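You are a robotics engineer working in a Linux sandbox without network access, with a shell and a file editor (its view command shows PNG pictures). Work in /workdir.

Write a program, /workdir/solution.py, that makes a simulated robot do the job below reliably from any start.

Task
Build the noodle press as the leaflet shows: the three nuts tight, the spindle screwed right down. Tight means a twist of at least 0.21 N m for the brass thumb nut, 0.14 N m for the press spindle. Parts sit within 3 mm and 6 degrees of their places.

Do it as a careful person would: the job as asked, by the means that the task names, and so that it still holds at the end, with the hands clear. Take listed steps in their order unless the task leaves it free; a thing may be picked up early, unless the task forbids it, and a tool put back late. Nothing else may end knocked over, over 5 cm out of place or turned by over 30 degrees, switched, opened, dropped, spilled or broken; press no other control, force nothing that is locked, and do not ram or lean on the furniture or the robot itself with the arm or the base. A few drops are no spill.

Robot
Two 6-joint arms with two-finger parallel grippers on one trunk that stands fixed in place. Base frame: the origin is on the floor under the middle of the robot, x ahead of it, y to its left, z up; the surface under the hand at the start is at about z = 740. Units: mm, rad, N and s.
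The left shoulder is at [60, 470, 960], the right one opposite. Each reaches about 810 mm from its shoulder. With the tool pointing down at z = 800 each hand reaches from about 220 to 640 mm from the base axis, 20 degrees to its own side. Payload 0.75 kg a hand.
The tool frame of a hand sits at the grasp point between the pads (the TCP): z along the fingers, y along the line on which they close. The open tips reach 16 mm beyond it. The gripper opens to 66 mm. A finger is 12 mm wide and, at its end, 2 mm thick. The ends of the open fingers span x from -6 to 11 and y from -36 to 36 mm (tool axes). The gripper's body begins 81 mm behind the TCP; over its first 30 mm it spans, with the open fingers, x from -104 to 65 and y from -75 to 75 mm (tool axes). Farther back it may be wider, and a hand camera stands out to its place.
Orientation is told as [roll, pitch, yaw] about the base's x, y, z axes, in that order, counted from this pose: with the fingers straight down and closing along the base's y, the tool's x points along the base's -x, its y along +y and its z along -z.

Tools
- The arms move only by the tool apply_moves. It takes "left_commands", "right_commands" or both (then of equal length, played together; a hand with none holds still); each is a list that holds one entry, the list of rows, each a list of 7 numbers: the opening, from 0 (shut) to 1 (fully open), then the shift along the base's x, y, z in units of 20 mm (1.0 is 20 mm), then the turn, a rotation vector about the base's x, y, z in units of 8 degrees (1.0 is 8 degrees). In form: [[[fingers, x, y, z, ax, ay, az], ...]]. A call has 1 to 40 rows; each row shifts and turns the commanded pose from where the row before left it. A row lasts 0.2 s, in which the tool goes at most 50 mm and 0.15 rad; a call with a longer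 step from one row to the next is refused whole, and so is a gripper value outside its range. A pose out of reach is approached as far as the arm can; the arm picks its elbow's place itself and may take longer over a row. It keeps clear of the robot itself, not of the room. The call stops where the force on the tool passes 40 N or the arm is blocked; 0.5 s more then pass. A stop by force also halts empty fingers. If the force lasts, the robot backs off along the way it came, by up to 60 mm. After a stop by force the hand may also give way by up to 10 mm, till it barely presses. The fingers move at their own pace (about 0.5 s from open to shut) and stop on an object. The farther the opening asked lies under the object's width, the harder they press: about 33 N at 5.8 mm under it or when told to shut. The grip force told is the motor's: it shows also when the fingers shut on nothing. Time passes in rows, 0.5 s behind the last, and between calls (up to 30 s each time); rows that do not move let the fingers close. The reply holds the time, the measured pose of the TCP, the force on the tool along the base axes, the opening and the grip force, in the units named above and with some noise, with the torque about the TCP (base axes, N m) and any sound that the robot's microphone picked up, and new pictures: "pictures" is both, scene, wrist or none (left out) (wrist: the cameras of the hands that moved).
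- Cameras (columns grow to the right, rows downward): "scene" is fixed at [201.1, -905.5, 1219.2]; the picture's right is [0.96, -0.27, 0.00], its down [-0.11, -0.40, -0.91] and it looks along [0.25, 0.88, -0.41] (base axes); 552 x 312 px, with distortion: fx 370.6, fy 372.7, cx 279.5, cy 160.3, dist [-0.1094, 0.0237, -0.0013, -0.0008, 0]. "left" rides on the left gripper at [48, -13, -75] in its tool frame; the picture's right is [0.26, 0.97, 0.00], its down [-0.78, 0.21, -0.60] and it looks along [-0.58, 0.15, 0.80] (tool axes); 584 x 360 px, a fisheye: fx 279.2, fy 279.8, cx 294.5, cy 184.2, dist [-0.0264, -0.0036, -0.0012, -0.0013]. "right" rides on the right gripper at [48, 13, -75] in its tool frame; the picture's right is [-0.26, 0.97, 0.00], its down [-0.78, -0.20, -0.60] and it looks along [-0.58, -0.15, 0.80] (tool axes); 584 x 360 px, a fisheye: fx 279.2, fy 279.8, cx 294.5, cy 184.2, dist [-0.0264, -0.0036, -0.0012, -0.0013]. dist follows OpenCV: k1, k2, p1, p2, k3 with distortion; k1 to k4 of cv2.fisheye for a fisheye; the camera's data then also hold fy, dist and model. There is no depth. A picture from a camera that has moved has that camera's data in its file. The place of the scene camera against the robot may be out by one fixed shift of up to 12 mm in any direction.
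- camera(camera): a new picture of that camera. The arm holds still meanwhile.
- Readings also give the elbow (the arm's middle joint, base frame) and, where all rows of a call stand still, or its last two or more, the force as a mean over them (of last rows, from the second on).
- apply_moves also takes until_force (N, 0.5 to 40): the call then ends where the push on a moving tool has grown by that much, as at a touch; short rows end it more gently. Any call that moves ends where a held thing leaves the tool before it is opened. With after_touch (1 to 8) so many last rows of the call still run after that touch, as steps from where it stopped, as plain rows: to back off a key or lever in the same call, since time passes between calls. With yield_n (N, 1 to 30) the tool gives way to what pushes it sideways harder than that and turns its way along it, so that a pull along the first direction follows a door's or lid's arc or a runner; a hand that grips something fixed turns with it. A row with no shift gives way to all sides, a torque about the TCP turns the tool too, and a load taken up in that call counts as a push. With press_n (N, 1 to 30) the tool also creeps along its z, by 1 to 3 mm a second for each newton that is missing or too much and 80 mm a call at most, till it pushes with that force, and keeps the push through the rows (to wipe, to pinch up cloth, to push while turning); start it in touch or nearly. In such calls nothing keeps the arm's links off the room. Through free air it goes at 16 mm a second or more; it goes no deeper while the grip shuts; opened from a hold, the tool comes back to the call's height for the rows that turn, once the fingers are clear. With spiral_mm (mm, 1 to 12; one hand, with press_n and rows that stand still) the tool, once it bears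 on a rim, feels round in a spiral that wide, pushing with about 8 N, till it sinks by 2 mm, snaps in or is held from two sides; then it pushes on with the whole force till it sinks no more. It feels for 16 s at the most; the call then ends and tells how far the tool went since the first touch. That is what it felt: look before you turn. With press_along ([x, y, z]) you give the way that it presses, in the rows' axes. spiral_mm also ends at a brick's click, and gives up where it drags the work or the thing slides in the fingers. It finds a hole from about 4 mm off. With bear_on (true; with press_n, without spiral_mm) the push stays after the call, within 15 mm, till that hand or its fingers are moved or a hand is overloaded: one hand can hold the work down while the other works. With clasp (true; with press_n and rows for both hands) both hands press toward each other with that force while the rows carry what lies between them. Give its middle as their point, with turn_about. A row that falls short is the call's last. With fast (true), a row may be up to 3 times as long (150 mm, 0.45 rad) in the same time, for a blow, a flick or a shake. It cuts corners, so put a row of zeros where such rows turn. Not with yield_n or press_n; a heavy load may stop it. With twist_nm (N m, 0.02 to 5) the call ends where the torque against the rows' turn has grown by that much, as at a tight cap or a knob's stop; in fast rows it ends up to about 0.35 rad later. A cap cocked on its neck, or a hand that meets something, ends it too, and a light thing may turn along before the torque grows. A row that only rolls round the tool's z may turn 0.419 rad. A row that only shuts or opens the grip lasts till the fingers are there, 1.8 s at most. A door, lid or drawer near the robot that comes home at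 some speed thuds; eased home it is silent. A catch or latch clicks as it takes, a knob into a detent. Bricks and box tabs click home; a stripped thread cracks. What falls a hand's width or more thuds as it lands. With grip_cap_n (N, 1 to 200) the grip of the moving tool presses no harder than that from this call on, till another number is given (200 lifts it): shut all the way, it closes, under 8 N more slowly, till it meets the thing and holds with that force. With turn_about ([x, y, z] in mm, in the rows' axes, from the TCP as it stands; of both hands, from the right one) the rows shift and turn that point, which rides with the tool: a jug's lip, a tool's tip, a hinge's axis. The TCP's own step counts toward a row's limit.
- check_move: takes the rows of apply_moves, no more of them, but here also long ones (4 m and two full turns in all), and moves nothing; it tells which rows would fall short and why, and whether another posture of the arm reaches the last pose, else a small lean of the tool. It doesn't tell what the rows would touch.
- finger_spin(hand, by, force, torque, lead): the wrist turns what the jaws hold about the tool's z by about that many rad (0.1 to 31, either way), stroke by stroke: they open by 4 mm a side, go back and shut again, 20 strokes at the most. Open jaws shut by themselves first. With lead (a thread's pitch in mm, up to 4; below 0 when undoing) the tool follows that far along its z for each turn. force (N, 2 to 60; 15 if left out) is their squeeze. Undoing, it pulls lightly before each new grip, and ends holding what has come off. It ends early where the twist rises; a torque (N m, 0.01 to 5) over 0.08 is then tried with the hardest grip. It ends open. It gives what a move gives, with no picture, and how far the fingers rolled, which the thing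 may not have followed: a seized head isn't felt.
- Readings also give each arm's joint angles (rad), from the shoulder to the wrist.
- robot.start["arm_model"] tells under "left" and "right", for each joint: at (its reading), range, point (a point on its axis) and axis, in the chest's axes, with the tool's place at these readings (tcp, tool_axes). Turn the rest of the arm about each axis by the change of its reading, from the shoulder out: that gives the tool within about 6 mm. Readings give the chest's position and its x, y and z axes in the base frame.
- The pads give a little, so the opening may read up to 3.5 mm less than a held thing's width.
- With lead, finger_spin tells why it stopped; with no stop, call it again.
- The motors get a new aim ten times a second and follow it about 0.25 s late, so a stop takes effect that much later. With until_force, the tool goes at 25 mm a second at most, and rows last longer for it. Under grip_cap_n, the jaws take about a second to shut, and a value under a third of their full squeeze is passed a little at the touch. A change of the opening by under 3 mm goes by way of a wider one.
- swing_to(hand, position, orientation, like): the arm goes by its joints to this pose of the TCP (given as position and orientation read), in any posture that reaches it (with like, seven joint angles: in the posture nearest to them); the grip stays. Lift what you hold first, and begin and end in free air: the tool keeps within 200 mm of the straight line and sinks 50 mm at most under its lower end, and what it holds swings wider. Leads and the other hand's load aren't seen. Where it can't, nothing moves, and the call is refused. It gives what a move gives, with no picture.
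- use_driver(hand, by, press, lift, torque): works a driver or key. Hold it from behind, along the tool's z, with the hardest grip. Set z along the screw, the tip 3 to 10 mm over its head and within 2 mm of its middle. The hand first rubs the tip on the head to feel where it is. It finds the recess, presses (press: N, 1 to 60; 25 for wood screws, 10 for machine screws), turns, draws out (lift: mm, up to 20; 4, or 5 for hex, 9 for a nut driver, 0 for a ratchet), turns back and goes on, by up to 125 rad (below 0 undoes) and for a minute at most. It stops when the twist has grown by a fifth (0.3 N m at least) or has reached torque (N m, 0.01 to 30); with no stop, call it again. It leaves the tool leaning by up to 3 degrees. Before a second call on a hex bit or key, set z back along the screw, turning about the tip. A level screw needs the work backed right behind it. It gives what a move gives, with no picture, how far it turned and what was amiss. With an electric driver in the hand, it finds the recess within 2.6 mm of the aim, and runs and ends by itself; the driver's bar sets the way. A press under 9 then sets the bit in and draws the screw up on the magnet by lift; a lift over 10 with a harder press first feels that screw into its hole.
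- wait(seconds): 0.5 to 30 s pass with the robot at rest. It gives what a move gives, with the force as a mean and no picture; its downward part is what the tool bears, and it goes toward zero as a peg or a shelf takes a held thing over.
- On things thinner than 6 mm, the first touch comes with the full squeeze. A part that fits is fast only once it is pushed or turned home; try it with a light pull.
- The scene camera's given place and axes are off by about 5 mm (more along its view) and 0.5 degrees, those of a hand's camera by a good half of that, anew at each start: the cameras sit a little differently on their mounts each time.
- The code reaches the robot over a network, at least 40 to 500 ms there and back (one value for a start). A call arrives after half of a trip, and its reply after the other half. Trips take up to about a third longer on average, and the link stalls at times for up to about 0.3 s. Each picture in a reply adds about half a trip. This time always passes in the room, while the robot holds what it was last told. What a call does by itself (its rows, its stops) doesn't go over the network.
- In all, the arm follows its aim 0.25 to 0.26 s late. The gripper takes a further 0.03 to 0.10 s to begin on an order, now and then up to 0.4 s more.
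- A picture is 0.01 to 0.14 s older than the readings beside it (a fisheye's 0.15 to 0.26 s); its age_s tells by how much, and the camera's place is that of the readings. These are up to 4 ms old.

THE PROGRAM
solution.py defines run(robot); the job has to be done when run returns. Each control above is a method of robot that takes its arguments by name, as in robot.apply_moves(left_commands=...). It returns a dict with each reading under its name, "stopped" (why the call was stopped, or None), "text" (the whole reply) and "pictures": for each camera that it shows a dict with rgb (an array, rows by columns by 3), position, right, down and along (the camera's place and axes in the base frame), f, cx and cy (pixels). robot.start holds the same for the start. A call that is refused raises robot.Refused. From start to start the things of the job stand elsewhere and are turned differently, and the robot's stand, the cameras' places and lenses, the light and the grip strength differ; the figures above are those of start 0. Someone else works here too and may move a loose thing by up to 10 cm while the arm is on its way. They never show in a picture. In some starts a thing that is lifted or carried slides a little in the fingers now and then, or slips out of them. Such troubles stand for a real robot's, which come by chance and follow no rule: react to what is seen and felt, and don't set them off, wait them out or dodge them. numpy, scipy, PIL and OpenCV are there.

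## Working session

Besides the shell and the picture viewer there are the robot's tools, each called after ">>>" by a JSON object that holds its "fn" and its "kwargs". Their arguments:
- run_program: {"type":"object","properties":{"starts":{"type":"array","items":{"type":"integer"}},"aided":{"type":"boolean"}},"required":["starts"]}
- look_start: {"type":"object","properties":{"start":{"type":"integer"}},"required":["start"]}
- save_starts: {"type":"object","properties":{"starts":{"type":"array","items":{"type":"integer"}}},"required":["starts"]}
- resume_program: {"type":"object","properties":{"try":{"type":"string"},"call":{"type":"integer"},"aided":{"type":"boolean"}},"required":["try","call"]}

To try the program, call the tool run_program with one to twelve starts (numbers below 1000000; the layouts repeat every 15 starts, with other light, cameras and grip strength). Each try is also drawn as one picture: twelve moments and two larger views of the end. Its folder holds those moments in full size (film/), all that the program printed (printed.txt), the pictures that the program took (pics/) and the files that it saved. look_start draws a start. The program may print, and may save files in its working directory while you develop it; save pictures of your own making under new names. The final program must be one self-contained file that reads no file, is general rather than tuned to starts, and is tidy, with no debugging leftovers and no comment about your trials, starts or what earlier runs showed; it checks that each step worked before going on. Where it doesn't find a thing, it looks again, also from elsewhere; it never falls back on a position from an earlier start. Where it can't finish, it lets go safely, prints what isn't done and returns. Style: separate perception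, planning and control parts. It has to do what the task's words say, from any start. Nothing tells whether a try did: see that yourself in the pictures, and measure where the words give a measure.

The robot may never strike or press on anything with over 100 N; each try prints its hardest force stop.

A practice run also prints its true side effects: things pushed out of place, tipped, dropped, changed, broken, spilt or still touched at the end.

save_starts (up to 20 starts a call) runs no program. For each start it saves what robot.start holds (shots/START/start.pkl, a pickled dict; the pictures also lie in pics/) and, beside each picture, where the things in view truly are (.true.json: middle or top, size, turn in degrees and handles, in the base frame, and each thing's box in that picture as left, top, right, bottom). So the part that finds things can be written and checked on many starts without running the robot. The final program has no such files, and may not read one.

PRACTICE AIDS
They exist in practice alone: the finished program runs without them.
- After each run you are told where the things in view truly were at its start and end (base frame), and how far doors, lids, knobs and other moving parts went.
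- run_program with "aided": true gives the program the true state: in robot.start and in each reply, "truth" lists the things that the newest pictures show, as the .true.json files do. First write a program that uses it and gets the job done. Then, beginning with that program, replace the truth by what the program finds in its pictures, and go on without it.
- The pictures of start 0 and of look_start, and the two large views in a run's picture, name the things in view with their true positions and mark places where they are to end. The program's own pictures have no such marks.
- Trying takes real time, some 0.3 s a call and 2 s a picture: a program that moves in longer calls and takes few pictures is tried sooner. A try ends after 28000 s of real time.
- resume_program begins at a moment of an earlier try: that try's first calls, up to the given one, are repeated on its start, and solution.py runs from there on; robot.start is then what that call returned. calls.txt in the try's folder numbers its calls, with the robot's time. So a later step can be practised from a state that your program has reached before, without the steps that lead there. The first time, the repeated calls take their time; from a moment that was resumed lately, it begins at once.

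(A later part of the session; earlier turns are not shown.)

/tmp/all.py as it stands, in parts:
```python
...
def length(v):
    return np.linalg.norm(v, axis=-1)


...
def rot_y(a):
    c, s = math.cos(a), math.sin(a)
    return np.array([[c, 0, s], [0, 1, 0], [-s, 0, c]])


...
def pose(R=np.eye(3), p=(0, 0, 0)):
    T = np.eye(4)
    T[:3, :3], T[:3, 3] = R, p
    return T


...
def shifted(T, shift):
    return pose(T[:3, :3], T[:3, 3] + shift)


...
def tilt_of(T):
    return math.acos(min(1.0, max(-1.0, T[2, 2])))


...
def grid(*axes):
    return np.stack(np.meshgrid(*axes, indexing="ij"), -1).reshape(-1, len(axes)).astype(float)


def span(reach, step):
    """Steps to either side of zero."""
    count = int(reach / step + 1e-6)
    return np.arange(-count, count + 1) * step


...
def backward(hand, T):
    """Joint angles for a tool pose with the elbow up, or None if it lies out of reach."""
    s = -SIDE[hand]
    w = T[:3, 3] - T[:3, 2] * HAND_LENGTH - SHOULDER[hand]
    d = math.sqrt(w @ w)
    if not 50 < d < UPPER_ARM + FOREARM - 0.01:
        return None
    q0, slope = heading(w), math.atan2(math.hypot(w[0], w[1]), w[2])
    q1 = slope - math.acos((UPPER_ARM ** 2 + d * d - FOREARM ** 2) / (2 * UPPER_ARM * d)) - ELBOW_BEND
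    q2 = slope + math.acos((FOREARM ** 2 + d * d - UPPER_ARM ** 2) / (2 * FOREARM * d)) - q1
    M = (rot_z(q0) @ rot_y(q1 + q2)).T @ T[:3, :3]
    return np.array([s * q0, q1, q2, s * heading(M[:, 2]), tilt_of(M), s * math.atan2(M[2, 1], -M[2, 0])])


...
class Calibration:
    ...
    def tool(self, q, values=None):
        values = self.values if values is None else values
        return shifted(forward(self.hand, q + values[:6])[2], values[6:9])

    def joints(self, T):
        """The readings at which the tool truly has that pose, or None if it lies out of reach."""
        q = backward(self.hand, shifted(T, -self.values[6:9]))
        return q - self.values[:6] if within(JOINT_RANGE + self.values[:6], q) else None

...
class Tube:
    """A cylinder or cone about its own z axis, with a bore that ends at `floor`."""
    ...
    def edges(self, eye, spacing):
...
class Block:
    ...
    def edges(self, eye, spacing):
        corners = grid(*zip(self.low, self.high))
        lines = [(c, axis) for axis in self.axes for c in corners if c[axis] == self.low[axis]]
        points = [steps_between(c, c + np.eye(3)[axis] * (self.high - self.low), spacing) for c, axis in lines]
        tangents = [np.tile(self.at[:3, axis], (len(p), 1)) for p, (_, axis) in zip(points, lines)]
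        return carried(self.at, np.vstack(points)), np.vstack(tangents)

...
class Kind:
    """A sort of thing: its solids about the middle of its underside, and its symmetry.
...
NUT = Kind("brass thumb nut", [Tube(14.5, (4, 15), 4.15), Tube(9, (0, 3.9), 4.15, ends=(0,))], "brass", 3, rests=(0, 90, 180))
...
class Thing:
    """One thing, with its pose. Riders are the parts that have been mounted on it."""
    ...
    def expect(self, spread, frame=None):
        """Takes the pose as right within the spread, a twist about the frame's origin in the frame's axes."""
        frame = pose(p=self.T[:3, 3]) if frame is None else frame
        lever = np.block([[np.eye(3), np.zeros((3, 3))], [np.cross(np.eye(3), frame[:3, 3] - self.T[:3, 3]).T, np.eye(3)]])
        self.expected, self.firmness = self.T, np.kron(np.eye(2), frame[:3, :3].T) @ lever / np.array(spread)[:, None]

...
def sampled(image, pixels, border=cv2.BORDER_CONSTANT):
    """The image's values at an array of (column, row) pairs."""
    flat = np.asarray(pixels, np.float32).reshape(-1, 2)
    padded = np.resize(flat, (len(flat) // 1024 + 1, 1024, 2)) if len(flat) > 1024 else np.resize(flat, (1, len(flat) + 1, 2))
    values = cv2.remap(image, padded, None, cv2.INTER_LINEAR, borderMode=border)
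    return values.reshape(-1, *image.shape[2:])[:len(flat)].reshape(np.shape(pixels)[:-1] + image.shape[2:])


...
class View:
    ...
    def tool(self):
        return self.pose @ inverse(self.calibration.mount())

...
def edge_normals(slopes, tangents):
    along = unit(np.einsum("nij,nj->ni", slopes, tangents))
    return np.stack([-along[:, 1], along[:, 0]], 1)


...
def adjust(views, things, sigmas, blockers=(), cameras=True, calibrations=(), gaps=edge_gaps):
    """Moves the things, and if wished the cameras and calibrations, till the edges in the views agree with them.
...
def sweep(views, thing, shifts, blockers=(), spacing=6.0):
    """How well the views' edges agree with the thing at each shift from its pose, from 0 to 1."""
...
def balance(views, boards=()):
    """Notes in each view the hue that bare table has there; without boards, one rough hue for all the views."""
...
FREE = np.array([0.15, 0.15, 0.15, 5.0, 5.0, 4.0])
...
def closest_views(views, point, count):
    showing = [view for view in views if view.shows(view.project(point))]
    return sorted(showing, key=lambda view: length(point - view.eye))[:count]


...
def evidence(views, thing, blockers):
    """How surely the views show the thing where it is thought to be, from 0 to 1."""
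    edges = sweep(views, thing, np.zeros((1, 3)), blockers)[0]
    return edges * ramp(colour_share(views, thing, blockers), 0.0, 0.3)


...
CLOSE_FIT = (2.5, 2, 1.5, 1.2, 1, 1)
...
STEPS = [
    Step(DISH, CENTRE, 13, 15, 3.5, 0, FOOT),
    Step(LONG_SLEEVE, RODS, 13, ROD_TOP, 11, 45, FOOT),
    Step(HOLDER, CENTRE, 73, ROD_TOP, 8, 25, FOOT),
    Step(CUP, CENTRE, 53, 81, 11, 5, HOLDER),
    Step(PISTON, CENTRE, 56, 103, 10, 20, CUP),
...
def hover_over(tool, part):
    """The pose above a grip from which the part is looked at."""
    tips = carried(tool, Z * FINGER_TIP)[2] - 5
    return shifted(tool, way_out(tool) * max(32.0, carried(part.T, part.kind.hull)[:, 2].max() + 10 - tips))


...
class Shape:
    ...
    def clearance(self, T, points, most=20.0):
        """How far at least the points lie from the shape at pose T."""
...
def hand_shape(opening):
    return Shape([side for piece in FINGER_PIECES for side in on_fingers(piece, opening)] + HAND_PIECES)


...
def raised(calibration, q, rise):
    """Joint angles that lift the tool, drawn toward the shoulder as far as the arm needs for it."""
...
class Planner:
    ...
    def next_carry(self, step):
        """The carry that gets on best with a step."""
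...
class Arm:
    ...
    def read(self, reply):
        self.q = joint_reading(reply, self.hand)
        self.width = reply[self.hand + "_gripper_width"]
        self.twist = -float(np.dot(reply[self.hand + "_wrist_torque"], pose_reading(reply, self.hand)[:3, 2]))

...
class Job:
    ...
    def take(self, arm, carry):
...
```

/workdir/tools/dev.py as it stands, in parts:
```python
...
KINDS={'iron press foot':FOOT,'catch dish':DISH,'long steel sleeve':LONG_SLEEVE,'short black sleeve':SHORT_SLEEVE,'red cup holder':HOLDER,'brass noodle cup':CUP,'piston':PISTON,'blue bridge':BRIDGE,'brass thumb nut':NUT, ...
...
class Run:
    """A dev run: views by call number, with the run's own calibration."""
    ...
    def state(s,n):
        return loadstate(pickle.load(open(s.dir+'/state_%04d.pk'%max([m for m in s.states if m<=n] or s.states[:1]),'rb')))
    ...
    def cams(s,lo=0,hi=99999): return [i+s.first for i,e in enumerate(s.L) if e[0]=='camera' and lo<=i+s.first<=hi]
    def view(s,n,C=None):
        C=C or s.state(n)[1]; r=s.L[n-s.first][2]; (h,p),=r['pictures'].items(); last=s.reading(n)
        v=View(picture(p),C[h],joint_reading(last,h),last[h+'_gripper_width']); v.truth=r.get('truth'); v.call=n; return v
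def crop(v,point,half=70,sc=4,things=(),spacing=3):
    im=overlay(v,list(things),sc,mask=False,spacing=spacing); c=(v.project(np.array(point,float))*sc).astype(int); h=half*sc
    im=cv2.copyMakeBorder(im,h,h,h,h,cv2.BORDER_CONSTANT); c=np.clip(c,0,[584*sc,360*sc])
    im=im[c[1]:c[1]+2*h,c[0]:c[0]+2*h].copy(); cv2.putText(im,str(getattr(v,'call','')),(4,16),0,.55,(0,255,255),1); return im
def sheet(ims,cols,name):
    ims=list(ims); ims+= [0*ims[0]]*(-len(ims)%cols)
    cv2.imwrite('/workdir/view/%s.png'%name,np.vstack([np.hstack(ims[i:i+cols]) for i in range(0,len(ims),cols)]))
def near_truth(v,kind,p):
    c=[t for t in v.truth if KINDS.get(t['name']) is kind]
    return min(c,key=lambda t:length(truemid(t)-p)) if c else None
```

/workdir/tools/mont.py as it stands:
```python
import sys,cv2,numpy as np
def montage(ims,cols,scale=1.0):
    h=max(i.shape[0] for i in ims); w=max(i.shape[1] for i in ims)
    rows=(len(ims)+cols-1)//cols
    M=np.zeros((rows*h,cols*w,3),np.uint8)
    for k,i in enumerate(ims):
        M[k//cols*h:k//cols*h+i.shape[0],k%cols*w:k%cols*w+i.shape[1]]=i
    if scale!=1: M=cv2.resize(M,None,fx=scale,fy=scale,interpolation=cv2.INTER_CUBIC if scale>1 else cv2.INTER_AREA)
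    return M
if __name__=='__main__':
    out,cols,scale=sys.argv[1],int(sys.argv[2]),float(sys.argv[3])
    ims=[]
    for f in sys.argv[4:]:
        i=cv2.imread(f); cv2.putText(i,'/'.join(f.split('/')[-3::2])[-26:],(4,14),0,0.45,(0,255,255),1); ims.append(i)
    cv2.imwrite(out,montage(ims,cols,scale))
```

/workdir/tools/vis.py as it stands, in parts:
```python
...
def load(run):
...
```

```bash
cd /workdir && export OPENBLAS_NUM_THREADS=1 && cat > /tmp/a.py <<'E'
exec(open('/workdir/tools/dev.py').read())
R=Run('022_start91'); S,C=R.state(433)
ims=[]
for n in R.cams(424,457)+[588,420,416,411]:
    if R.L[n-R.first][0]!='camera': continue
    v=R.view(n,C); ts=[t for t in v.truth if KINDS.get(t['name']) is NUT and t['tilt']>100] or [near_truth(v,NUT,v.tool[:3,3])]
    if ts[0]: ims.append(crop(v,np.add(ts[0]['centre'],(0,5,0)),50,3))
sheet(ims,5,'a')
E
python /tmp/a.py; cat tools/heldtest.py | head -40; cat dev/state.py
```

```text
exec(open('/workdir/tools/dev.py').read())
import re
# relative error between a held part and the foot, against the truth
rng=np.random.default_rng(0); res={}
for name in sys.argv[1:]:
    R=Run(name); T=open(R.dir+'/trace.txt').read()
    calls=[int(m) for m in re.findall(r'(?m)^ *(\d+) +\S+ +seat gap',T)]; done=collections.Counter()
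    for n in calls:
        S,C=R.state(n); v=R.view(n,C); ft=near_truth(v,FOOT,np.zeros(3)); key=max(m for m in R.states if m<=n)
        done[key]+=1
        if ft is None or done[key]>6: continue
        m=re.search(r'(?m)^ *%d +\S+ +held \S+ (.*?) \((.*?)\)'%n,T); kind=_ALL[m[1]]; mid=np.array(eval(m[2]))
        t=near_truth(v,kind,mid)
        if t is None or t['tilt']>2: continue
        off=S.foot.middle-truemid(ft); part=truething(t); part.T=shifted(part.T,truemid(t)-part.middle+off+rng.normal(0,1,3))
        if kind.spokes==3: pass
        S.loose=[p for p in S.loose if length(p.middle-part.middle)>100]+[part]
        ih=inverse(v.tool)@part.T
        if kind not in (DISH,HOLDER):
            lv=inverse(ih)[:3,3]; ih[1,3]-=carried(ih,Z*(lv[2]-6))[1]
        a=S.track_held(v,part,ih); b=S.track_foot([v])
        if b<.22: print('foot lost',name,n); continue
        tf=truething(ft).T; k=min(range(3),key=lambda k:abs(wrapped(heading(S.foot.T[:3,0])-heading(tf[:3,0])+k*TURN/3)))
        F=S.foot.T@pose(rot_z(k*TURN/3)); e=tf[:3,:3]@(carried(inverse(F),part.middle)-carried(inverse(tf),truemid(t)))
        res.setdefault(kind.name,[]).append(np.r_[length(e[:2]),e[2],e@unit(part.middle-v.eye),np.degrees(wrapped(heading(F[:3,0])-heading(tf[:3,0]))),np.degrees(tilt_of(F)),a,b])
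        if length(e[:2])>2: print(name,n,kind.name,e,res[kind.name][-1])
for k,r in res.items(): print(k,len(r),'xy z ray yaw tilt scores: mean',np.mean(r,0),'sd',np.std(r,0))


_ALL={k.name:k for k in [FOOT,BOARD,PEGS,STAND,LEAFLET,*PARTS]}
def dumpstate(S,C):
    d=lambda L:[(t.kind.name,t.T) for t in L]
    return dict(C={h:dict(vars(C[h])) for h in C},foot=d(S.foot.group),boards=d(S.boards),fixtures=d(S.fixtures),loose=d(S.loose),low=S.low,high=S.high)
def loadstate(D):
    u=lambda L:[Thing(_ALL[n],T) for n,T in L]
    S=Scene.__new__(Scene); S.foot,*r=u(D['foot']); S.foot.riders=r; S.boards=u(D['boards']); S.fixtures=u(D['fixtures']); S.loose=u(D['loose']); S.low,S.high=D['low'],D['high']
    C={h:Calibration.__new__(Calibration) for h in HANDS}
    for h in C:
        vars(C[h]).update(D['C'][h]); p=C[h].picture
        if np.ndim(p['rgb'])<3: C[h].picture={**p,'rgb':cv2.imdecode(p['rgb'],1)}
    return S,C
```

View /workdir/view/a.png

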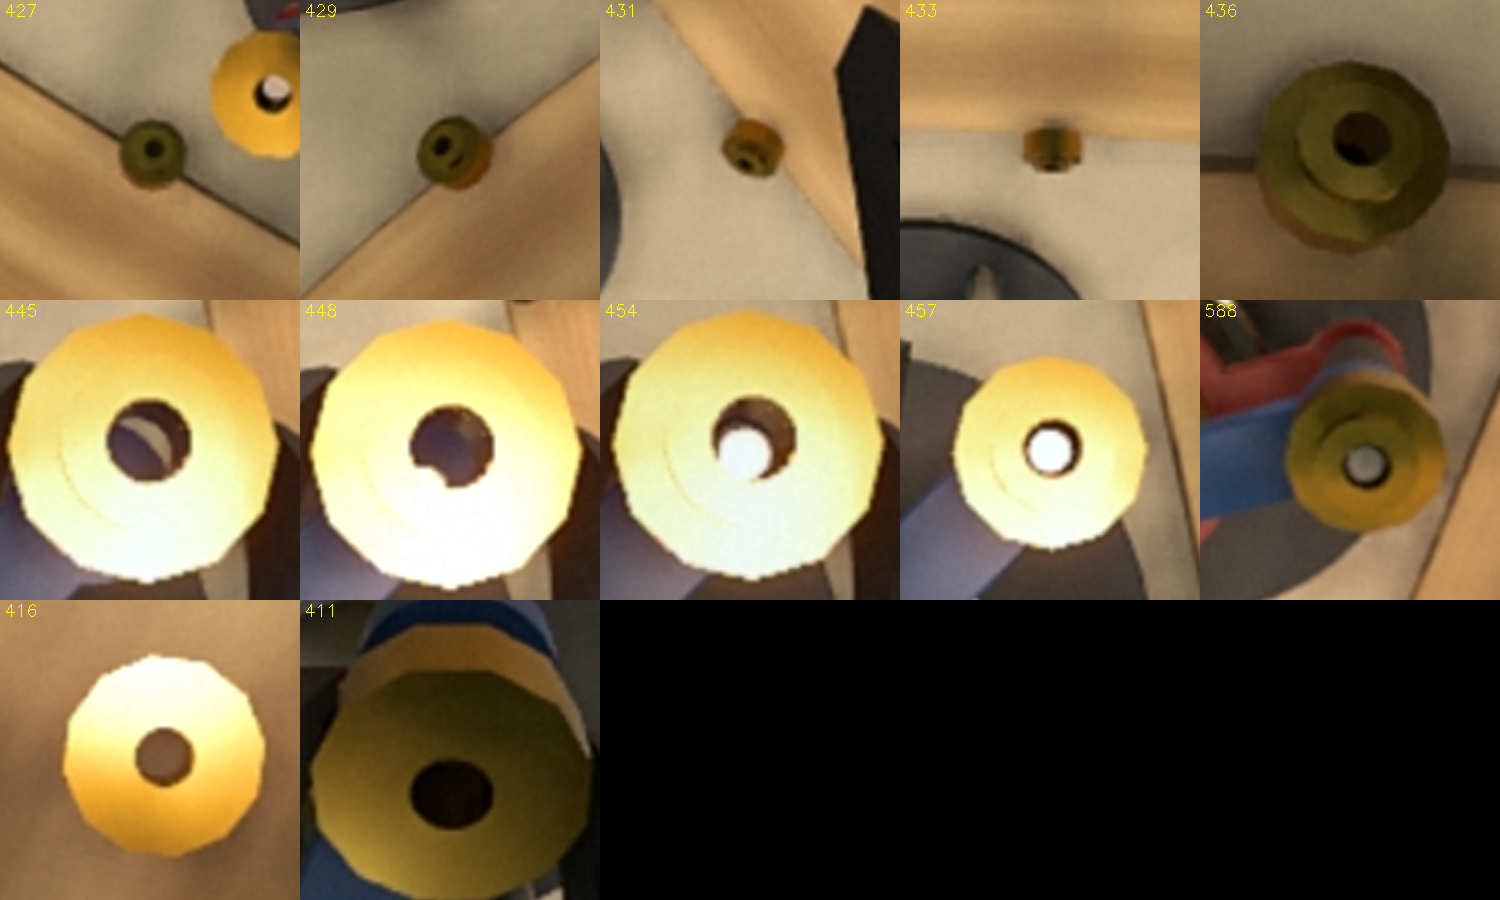

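```bash
cd /workdir && export OPENBLAS_NUM_THREADS=1 && grep -h "known.*nut.* t[0-9]*$" runs/0[12]*/trace.txt | awk '{print $NF}' | sort | uniq -c | tr '\n' ' '; cat > tools/hubtest.py <<'E'
exec(open('/workdir/tools/dev.py').read())
import re
HUB=Kind("hub",[Tube(9,(0,3.9))],"brass")
OVER=pose(rot_y(np.pi),Z*19)
def hub(views,T,bl):
    th=Thing(HUB,T); b=[Thing(NUT,T),*bl]
    n=sum(len(v.edges(th,b,4)[0]) for v in views)
    return sweep(views,th,grid(*[span(.5,.5)]*3),b,4).max(),n
for name in sys.argv[1:]:
    R=Run(name); T=open(R.dir+'/trace.txt').read(); o=''
    for m in re.finditer(r'(?m)^ *(\d+) +\S+ +(known|track \S+|held \S+|screw \S+) brass thumb nut \((.*?)\) t(\S+) err\S+ t(\d+)',T):
        n=int(m[1]); mid=np.array(eval(m[3])); 
        if m[2]=='known':
            if n not in R.states: continue
            S,C=R.state(n); cams=R.cams(0,n); cams=cams[-18:] if cams[-5]>cams[-1]-9 else cams[-4:]
            V=[R.view(c,C) for c in cams]
        else:
            if R.L[n-R.first][0]!='camera' or m[2][0]!='t' and not ('91' in name and n<600): continue
            S,C=R.state(n); V=[R.view(n,C)]
        nuts=[t for t in S.things if t.kind is NUT]
        if not nuts: continue
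        nut=min(nuts,key=lambda t:length(t.middle-mid))
        if length(nut.middle-mid)>15: nut=Thing(NUT,pose(p=mid-NUT.middle))
        nut.T=shifted(nut.T,mid-nut.middle); V=closest_views(V,mid,7)
        if not V: continue
        bl=[t for t in S.things if t is not nut]
        nut.expect(FREE); adjust(V,[nut],CLOSE_FIT,bl,cameras=False); balance(V,S.boards)
        e=evidence(V,nut,bl)
        if e<.3: continue
        a,b=hub(V,nut.T,bl),hub(V,nut.T@OVER,bl)
        print(name[4:],n,m[2][:5],len(V),'true',m[5],'bel',m[4],'e %.2f'%e,'as is %.2f %d over %.2f %d'%(*a,*b))
E
python tools/hubtest.py 022_start91 022_start98 > /tmp/h1.txt & python tools/hubtest.py 022_start94 021_start8{2,3,7} 022_start95 > /tmp/h2.txt; wait; cat /tmp/h1.txt /tmp/h2.txt | awk '$6>10 || ($14=="over" && $15>0.07)' | head -70; cat /tmp/h1.txt /tmp/h2.txt | wc -l
```

```text
    828 t0       1 t141       2 t18      11 t180       5 t19       2 t27 start91 433 known 4 true 141 bel 39.0 e 0.47 as is 0.14 6 over 0.21 69
start91 436 track 1 true 141 bel 39.5 e 0.47 as is 0.00 0 over 0.42 49
start91 445 held  1 true 179 bel 0.9 e 0.62 as is 0.00 0 over 0.15 64
start91 448 held  1 true 178 bel 1.0 e 0.55 as is 0.00 0 over 0.14 64
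start91 454 held  1 true 178 bel 0.3 e 0.53 as is 0.00 0 over 0.15 65
start91 588 screw 1 true 180 bel 0.5 e 0.56 as is 0.00 0 over 0.21 41
start91 654 known 4 true 180 bel 0.5 e 0.60 as is 0.00 0 over 0.30 106
start91 754 known 4 true 180 bel 0.8 e 0.59 as is 0.00 0 over 0.33 106
start91 861 known 4 true 180 bel 1.1 e 0.57 as is 0.00 0 over 0.30 105
start91 924 known 4 true 180 bel 1.2 e 0.59 as is 0.00 0 over 0.32 105
start91 1004 known 4 true 180 bel 1.2 e 0.58 as is 0.00 0 over 0.31 107
start91 1082 known 4 true 180 bel 1.3 e 0.58 as is 0.00 0 over 0.28 106
start91 1156 known 4 true 180 bel 1.3 e 0.57 as is 0.00 0 over 0.31 106
start91 1232 known 4 true 180 bel 1.4 e 0.58 as is 0.00 0 over 0.31 107
start91 1304 known 4 true 180 bel 1.3 e 0.63 as is 0.00 0 over 0.29 105
start91 1380 known 4 true 180 bel 1.2 e 0.57 as is 0.00 0 over 0.30 102
start94 27 known 7 true 19 bel 20.8 e 0.54 as is 0.16 9 over 0.34 81
start94 78 known 3 true 19 bel 20.8 e 0.33 as is 0.00 0 over 0.34 37
start94 446 track 1 true 19 bel 18.9 e 0.65 as is 0.00 0 over 0.19 53
start87 638 known 2 true 27 bel 17.3 e 0.61 as is 0.00 0 over 0.17 46
start87 640 track 1 true 27 bel 26.3 e 0.59 as is 0.00 0 over 0.12 52
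248
```

```bash
cd /workdir && export OPENBLAS_NUM_THREADS=1 && cat /tmp/h1.txt /tmp/h2.txt | awk '$6<=10 {print $(NF-1)}' | sort -n | uniq -c | tail -8 | tr '\n' ';'; cat > /tmp/a.py <<'E'
exec(open('/workdir/tools/dev.py').read())
HUB=Kind("hub",[Tube(9,(0,3.9))],"brass")
OVER=pose(rot_y(np.pi),Z*19)
ims=[]
for name,n,p in (('022_start94',27,(610,131,750)),('022_start94',446,(610,131,750)),('021_start87',640,None)):
    R=Run(name); S,C=R.state(n)
    nut=max([t for t in S.loose if t.kind is NUT],key=lambda t:tilt_of(t.T))
    V=closest_views([R.view(c,C) for c in (R.cams(0,27) if n==27 else [n])],nut.middle,4)
    nut.expect(FREE); adjust(V,[nut],CLOSE_FIT,(),cameras=False)
    for v in V:
        ims.append(crop(v,nut.middle,37,4)); ims.append(crop(v,nut.middle,37,4,[Thing(NUT,nut.T@OVER)]))
sheet(ims,4,'a')
E
python /tmp/a.py
```

```text
      7 0.28;      4 0.29;      3 0.30;      3 0.31;      1 0.32;      3 0.33;      1 0.35;      1 0.40;
```

View /workdir/view/a.png

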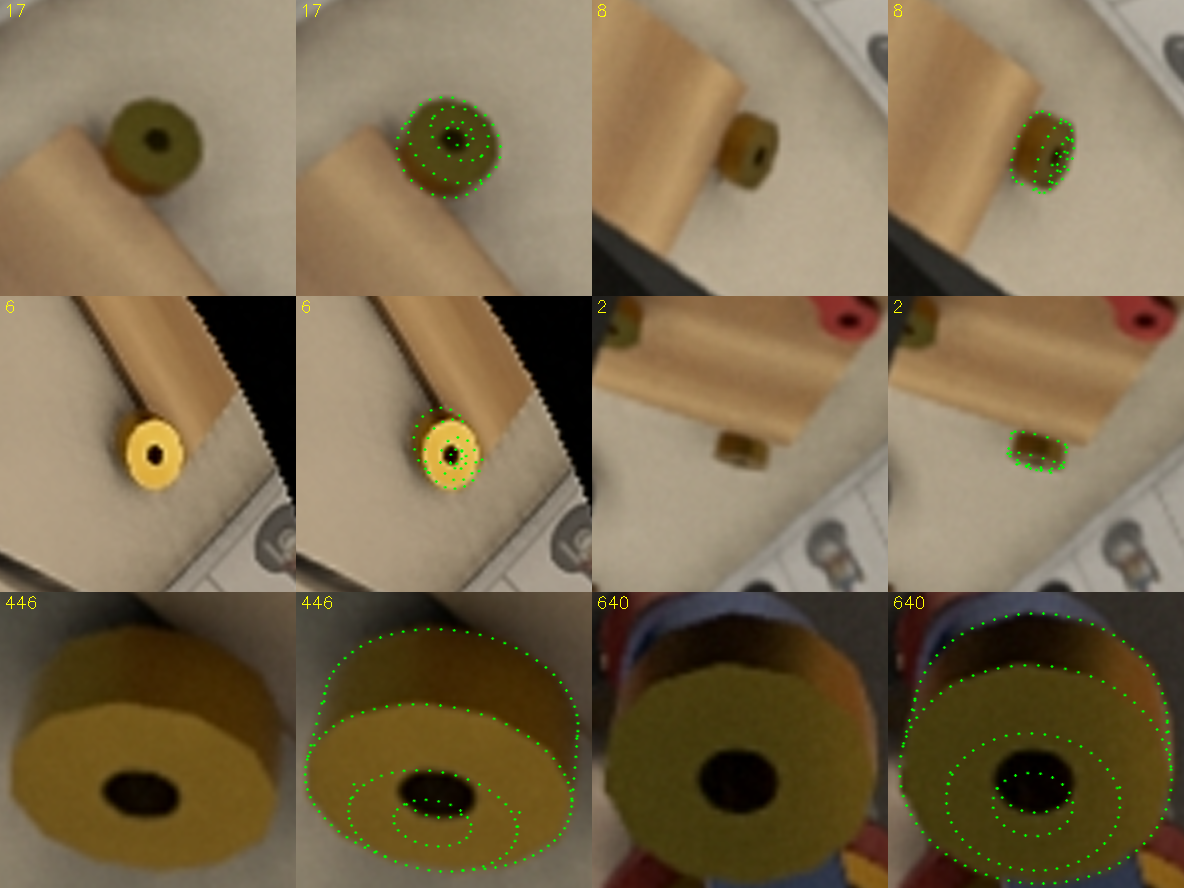

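```bash
cd /workdir && export OPENBLAS_NUM_THREADS=1 && cat > tools/hubtest.py <<'E'
exec(open('/workdir/tools/dev.py').read())
import re
OVER=pose(rot_y(np.pi),Z*19)
def explained(views,thing,bl):
    out=np.zeros(2)
    for view in views:
        points,tangents=view.edges(thing,bl,1.5)
        if len(points)<4: continue
        pixels,slopes=view.slopes(points); nx,ny=edge_normals(slopes,tangents).T
        agree=(sampled(view.grain,pixels)*np.stack([nx*nx-ny*ny,2*nx*ny],1)).sum(1)
        w=1/np.exp(-0.5*(length(pixels[:,None]-pixels)/1.8)**2).sum(1)
        out+=agree@w,w.sum()
    return out
res=[]
for name in sys.argv[2:]:
    R=Run(name); T=open(R.dir+'/trace.txt').read(); o=''
    for m in re.finditer(r'(?m)^ *(\d+) +\S+ +(known|track \S+|held \S+|screw \S+) brass thumb nut \((.*?)\) t(\S+) err\S+ t(\d+)',T):
        n=int(m[1]); mid=np.array(eval(m[3])); 
        if m[2]=='known':
            if n not in R.states: continue
            S,C=R.state(n); cams=R.cams(0,n); cams=cams[-18:] if cams[-5]>cams[-1]-9 else cams[-4:]
            V=[R.view(c,C) for c in cams]
        else:
            if R.L[n-R.first][0]!='camera' or m[2][0]!='t' and not ('91' in name and n<600): continue
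            S,C=R.state(n); V=[R.view(n,C)]
        nuts=[t for t in S.things if t.kind is NUT]
        if not nuts: continue
        nut=min(nuts,key=lambda t:length(t.middle-mid))
        if length(nut.middle-mid)>15: nut=Thing(NUT,pose(p=mid-NUT.middle))
        nut.T=shifted(nut.T,mid-nut.middle); V=closest_views(V,mid,7)
        if not V: continue
        bl=[t for t in S.things if t is not nut]
        nut.expect(FREE); adjust(V,[nut],CLOSE_FIT,bl,cameras=False); balance(V,S.boards)
        e=evidence(V,nut,bl)
        if e<.3: continue
        a=explained(V,nut,bl); other=Thing(NUT,nut.T@OVER,FREE); b0=explained(V,other,bl); adjust(V,[other],(1.5,1.2,1,1),bl,cameras=False); b=explained(V,other,bl)
        res.append((name[4:],n,m[2][:5],len(V),int(m[5]),e,a,b0,b))
pickle.dump(res,open(sys.argv[1],'wb'))
E
python tools/hubtest.py /tmp/h1.pk 022_start91 022_start98 022_start93 022_start100 & python tools/hubtest.py /tmp/h2.pk 022_start94 021_start8{2,3,7} 022_start95; wait; cat > /tmp/b.py <<'E'
import pickle,numpy as np
np.set_printoptions(precision=2,suppress=True,linewidth=200)
R=sum([pickle.load(open('/tmp/h%d.pk'%i,'rb')) for i in (1,2)],[])
for c in (0,0.1):
  for k in (7,8):
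    for multi in (0,1):
        f=lambda r:((r[k][0]-c*r[k][1])-(r[6][0]-c*r[6][1]))/r[6][1]
        up=np.sort([f(r) for r in R if r[4]<90 and (r[3]>1)==multi]); dn=np.sort([f(r) for r in R if r[4]>90 and (r[3]>1)==multi])
        print('c',c,'refit',k==8,'multi',multi,'upright n',len(up),'median %.2f'%np.median(up),up[-6:],'| over',dn)
E
python /tmp/b.py
```

```text
c 0 refit False multi 0 upright n 81 median -0.07 [-0.   -0.    0.02  0.04  0.05  0.06] | over [0.22 0.22 0.22 0.24 0.31]
c 0 refit False multi 1 upright n 166 median -0.04 [0.01 0.01 0.01 0.01 0.02 0.04] | over [0.08 0.1  0.11 0.11 0.11 0.11 0.12 0.12 0.12 0.12 0.13]
c 0 refit True multi 0 upright n 81 median -0.08 [0.   0.02 0.02 0.05 0.05 0.06] | over [0.22 0.22 0.24 0.24 0.32]
c 0 refit True multi 1 upright n 166 median -0.04 [0.01 0.01 0.02 0.02 0.02 0.05] | over [0.08 0.11 0.12 0.12 0.13 0.13 0.13 0.13 0.13 0.14 0.14]
c 0.1 refit False multi 0 upright n 81 median -0.11 [-0.03 -0.03 -0.02 -0.01 -0.    0.01] | over [0.15 0.15 0.15 0.19 0.27]
c 0.1 refit False multi 1 upright n 166 median -0.07 [-0.02 -0.02 -0.   -0.    0.01  0.01] | over [0.07 0.07 0.07 0.08 0.08 0.08 0.08 0.09 0.09 0.09 0.09]
c 0.1 refit True multi 0 upright n 81 median -0.11 [-0.03 -0.02 -0.   -0.   -0.    0.01] | over [0.16 0.16 0.18 0.19 0.28]
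c 0.1 refit True multi 1 upright n 166 median -0.06 [-0.01 -0.01 -0.    0.    0.01  0.02] | over [0.07 0.08 0.09 0.09 0.09 0.1  0.1  0.1  0.1  0.1  0.11]
```

```bash
cd /workdir && export OPENBLAS_NUM_THREADS=1 && cat > /tmp/a.py <<'E'
exec(open('/workdir/tools/dev.py').read())
R=Run('022_start98'); t=R.L[304-R.first][2]['text']; i=t.find('out of reach'); print(t[max(0,i-300):i+300]); print(R.L[304-R.first][1].keys())
R=Run('022_start102'); S,C=R.state(113); D=pickle.load(open(R.dir+'/state_0113.pk','rb')); P=Planner(S,C)
c=P.next_carry(STEPS[1]); cal=C['right']; q0=D['arms']['right']['goal']; tool=hover_over(c.take.T@c.grip.tool,c.part); q1=cal.joints(tool)
print(q0,q1,c.take.opening,D['arms']['right']['opening'])
cloud=S.cloud()
for op in (c.take.opening,13):
  for q in (q0,q1):
    print(op,[ (r,round(hand_shape(round(op)).clearance(cal.tool(raised(cal,q,r) if r else q),cloud),1)) for r in (0,5,10,25,50,80,110) if r==0 or raised(cal,q,r) is not None])
for q in (q0,q1): print([(r,None if raised(cal,q,r) is None else raised(cal,q,r).round(2)) for r in (25,80,145,230)])
E
python /tmp/a.py
```

```text
, -91.1, 795.0]
right_orientation: [-0.005, 0.794, -1.281]
right_contact_force: [0.3, -0.1, 1.0]
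right_wrist_torque: [0.02, 0.06, 0.0]
right_gripper_width: 17.5
right_grasp_force: 31.6
right_joint angles: [0.859, 0.456, 0.0, 2.22, 1.611, 0.649, 0.686]
right_elbow: [181.1, -330.0, 1203.2]
right hand out of reach, approached as far as the arm can: row 8 (row 8: the arm would meet the robot's body; short by 5.0 mm and 0.0 rad)
right joints allow a turn about the tool's z of: [0.698, -3.665]
chest position: [-0.1, -0.1, 959.9]
chest axes: [[1.0, 0.0, 0.0], [0.0, 1.0, 0.0], [0.0, 0.0, 1.0]]
dict_keys(['right_commands'])
[0.58 0.92 1.15 0.53 1.62 0.06] [0.18 0.29 1.96 0.02 0.9  0.02] 40 12.6
40 [(0, -0.3), (5, -0.4), (10, -0.5), (25, -0.7), (50, -1.1), (80, -0.6), (110, 4.0)]
40 [(0, 14.6), (5, 19.6), (10, 20.0), (25, 20.0), (50, 20.0), (80, 20.0), (110, 20.0)]
13 [(0, 1.0), (5, 1.0), (10, 0.9), (25, 0.8), (50, 1.6), (80, 1.4), (110, 15.1)]
13 [(0, 14.6), (5, 19.6), (10, 20.0), (25, 20.0), (50, 20.0), (80, 20.0), (110, 20.0)]
[(25, array([0.58, 0.87, 1.15, 0.53, 1.66, 0.08])), (80, array([0.58, 0.79, 1.12, 0.54, 1.77, 0.14])), (145, array([0.58, 0.72, 1.02, 0.56, 1.91, 0.22])), (230, array([0.58, 0.71, 0.76, 0.64, 2.14, 0.39]))]
[(25, array([0.18, 0.24, 1.94, 0.02, 0.97, 0.02])), (80, array([0.18, 0.15, 1.85, 0.02, 1.14, 0.02])), (145, array([0.18, 0.08, 1.72, 0.02, 1.35, 0.02])), (230, array([0.18, 0.06, 1.46, 0.02, 1.63, 0.02]))]
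```

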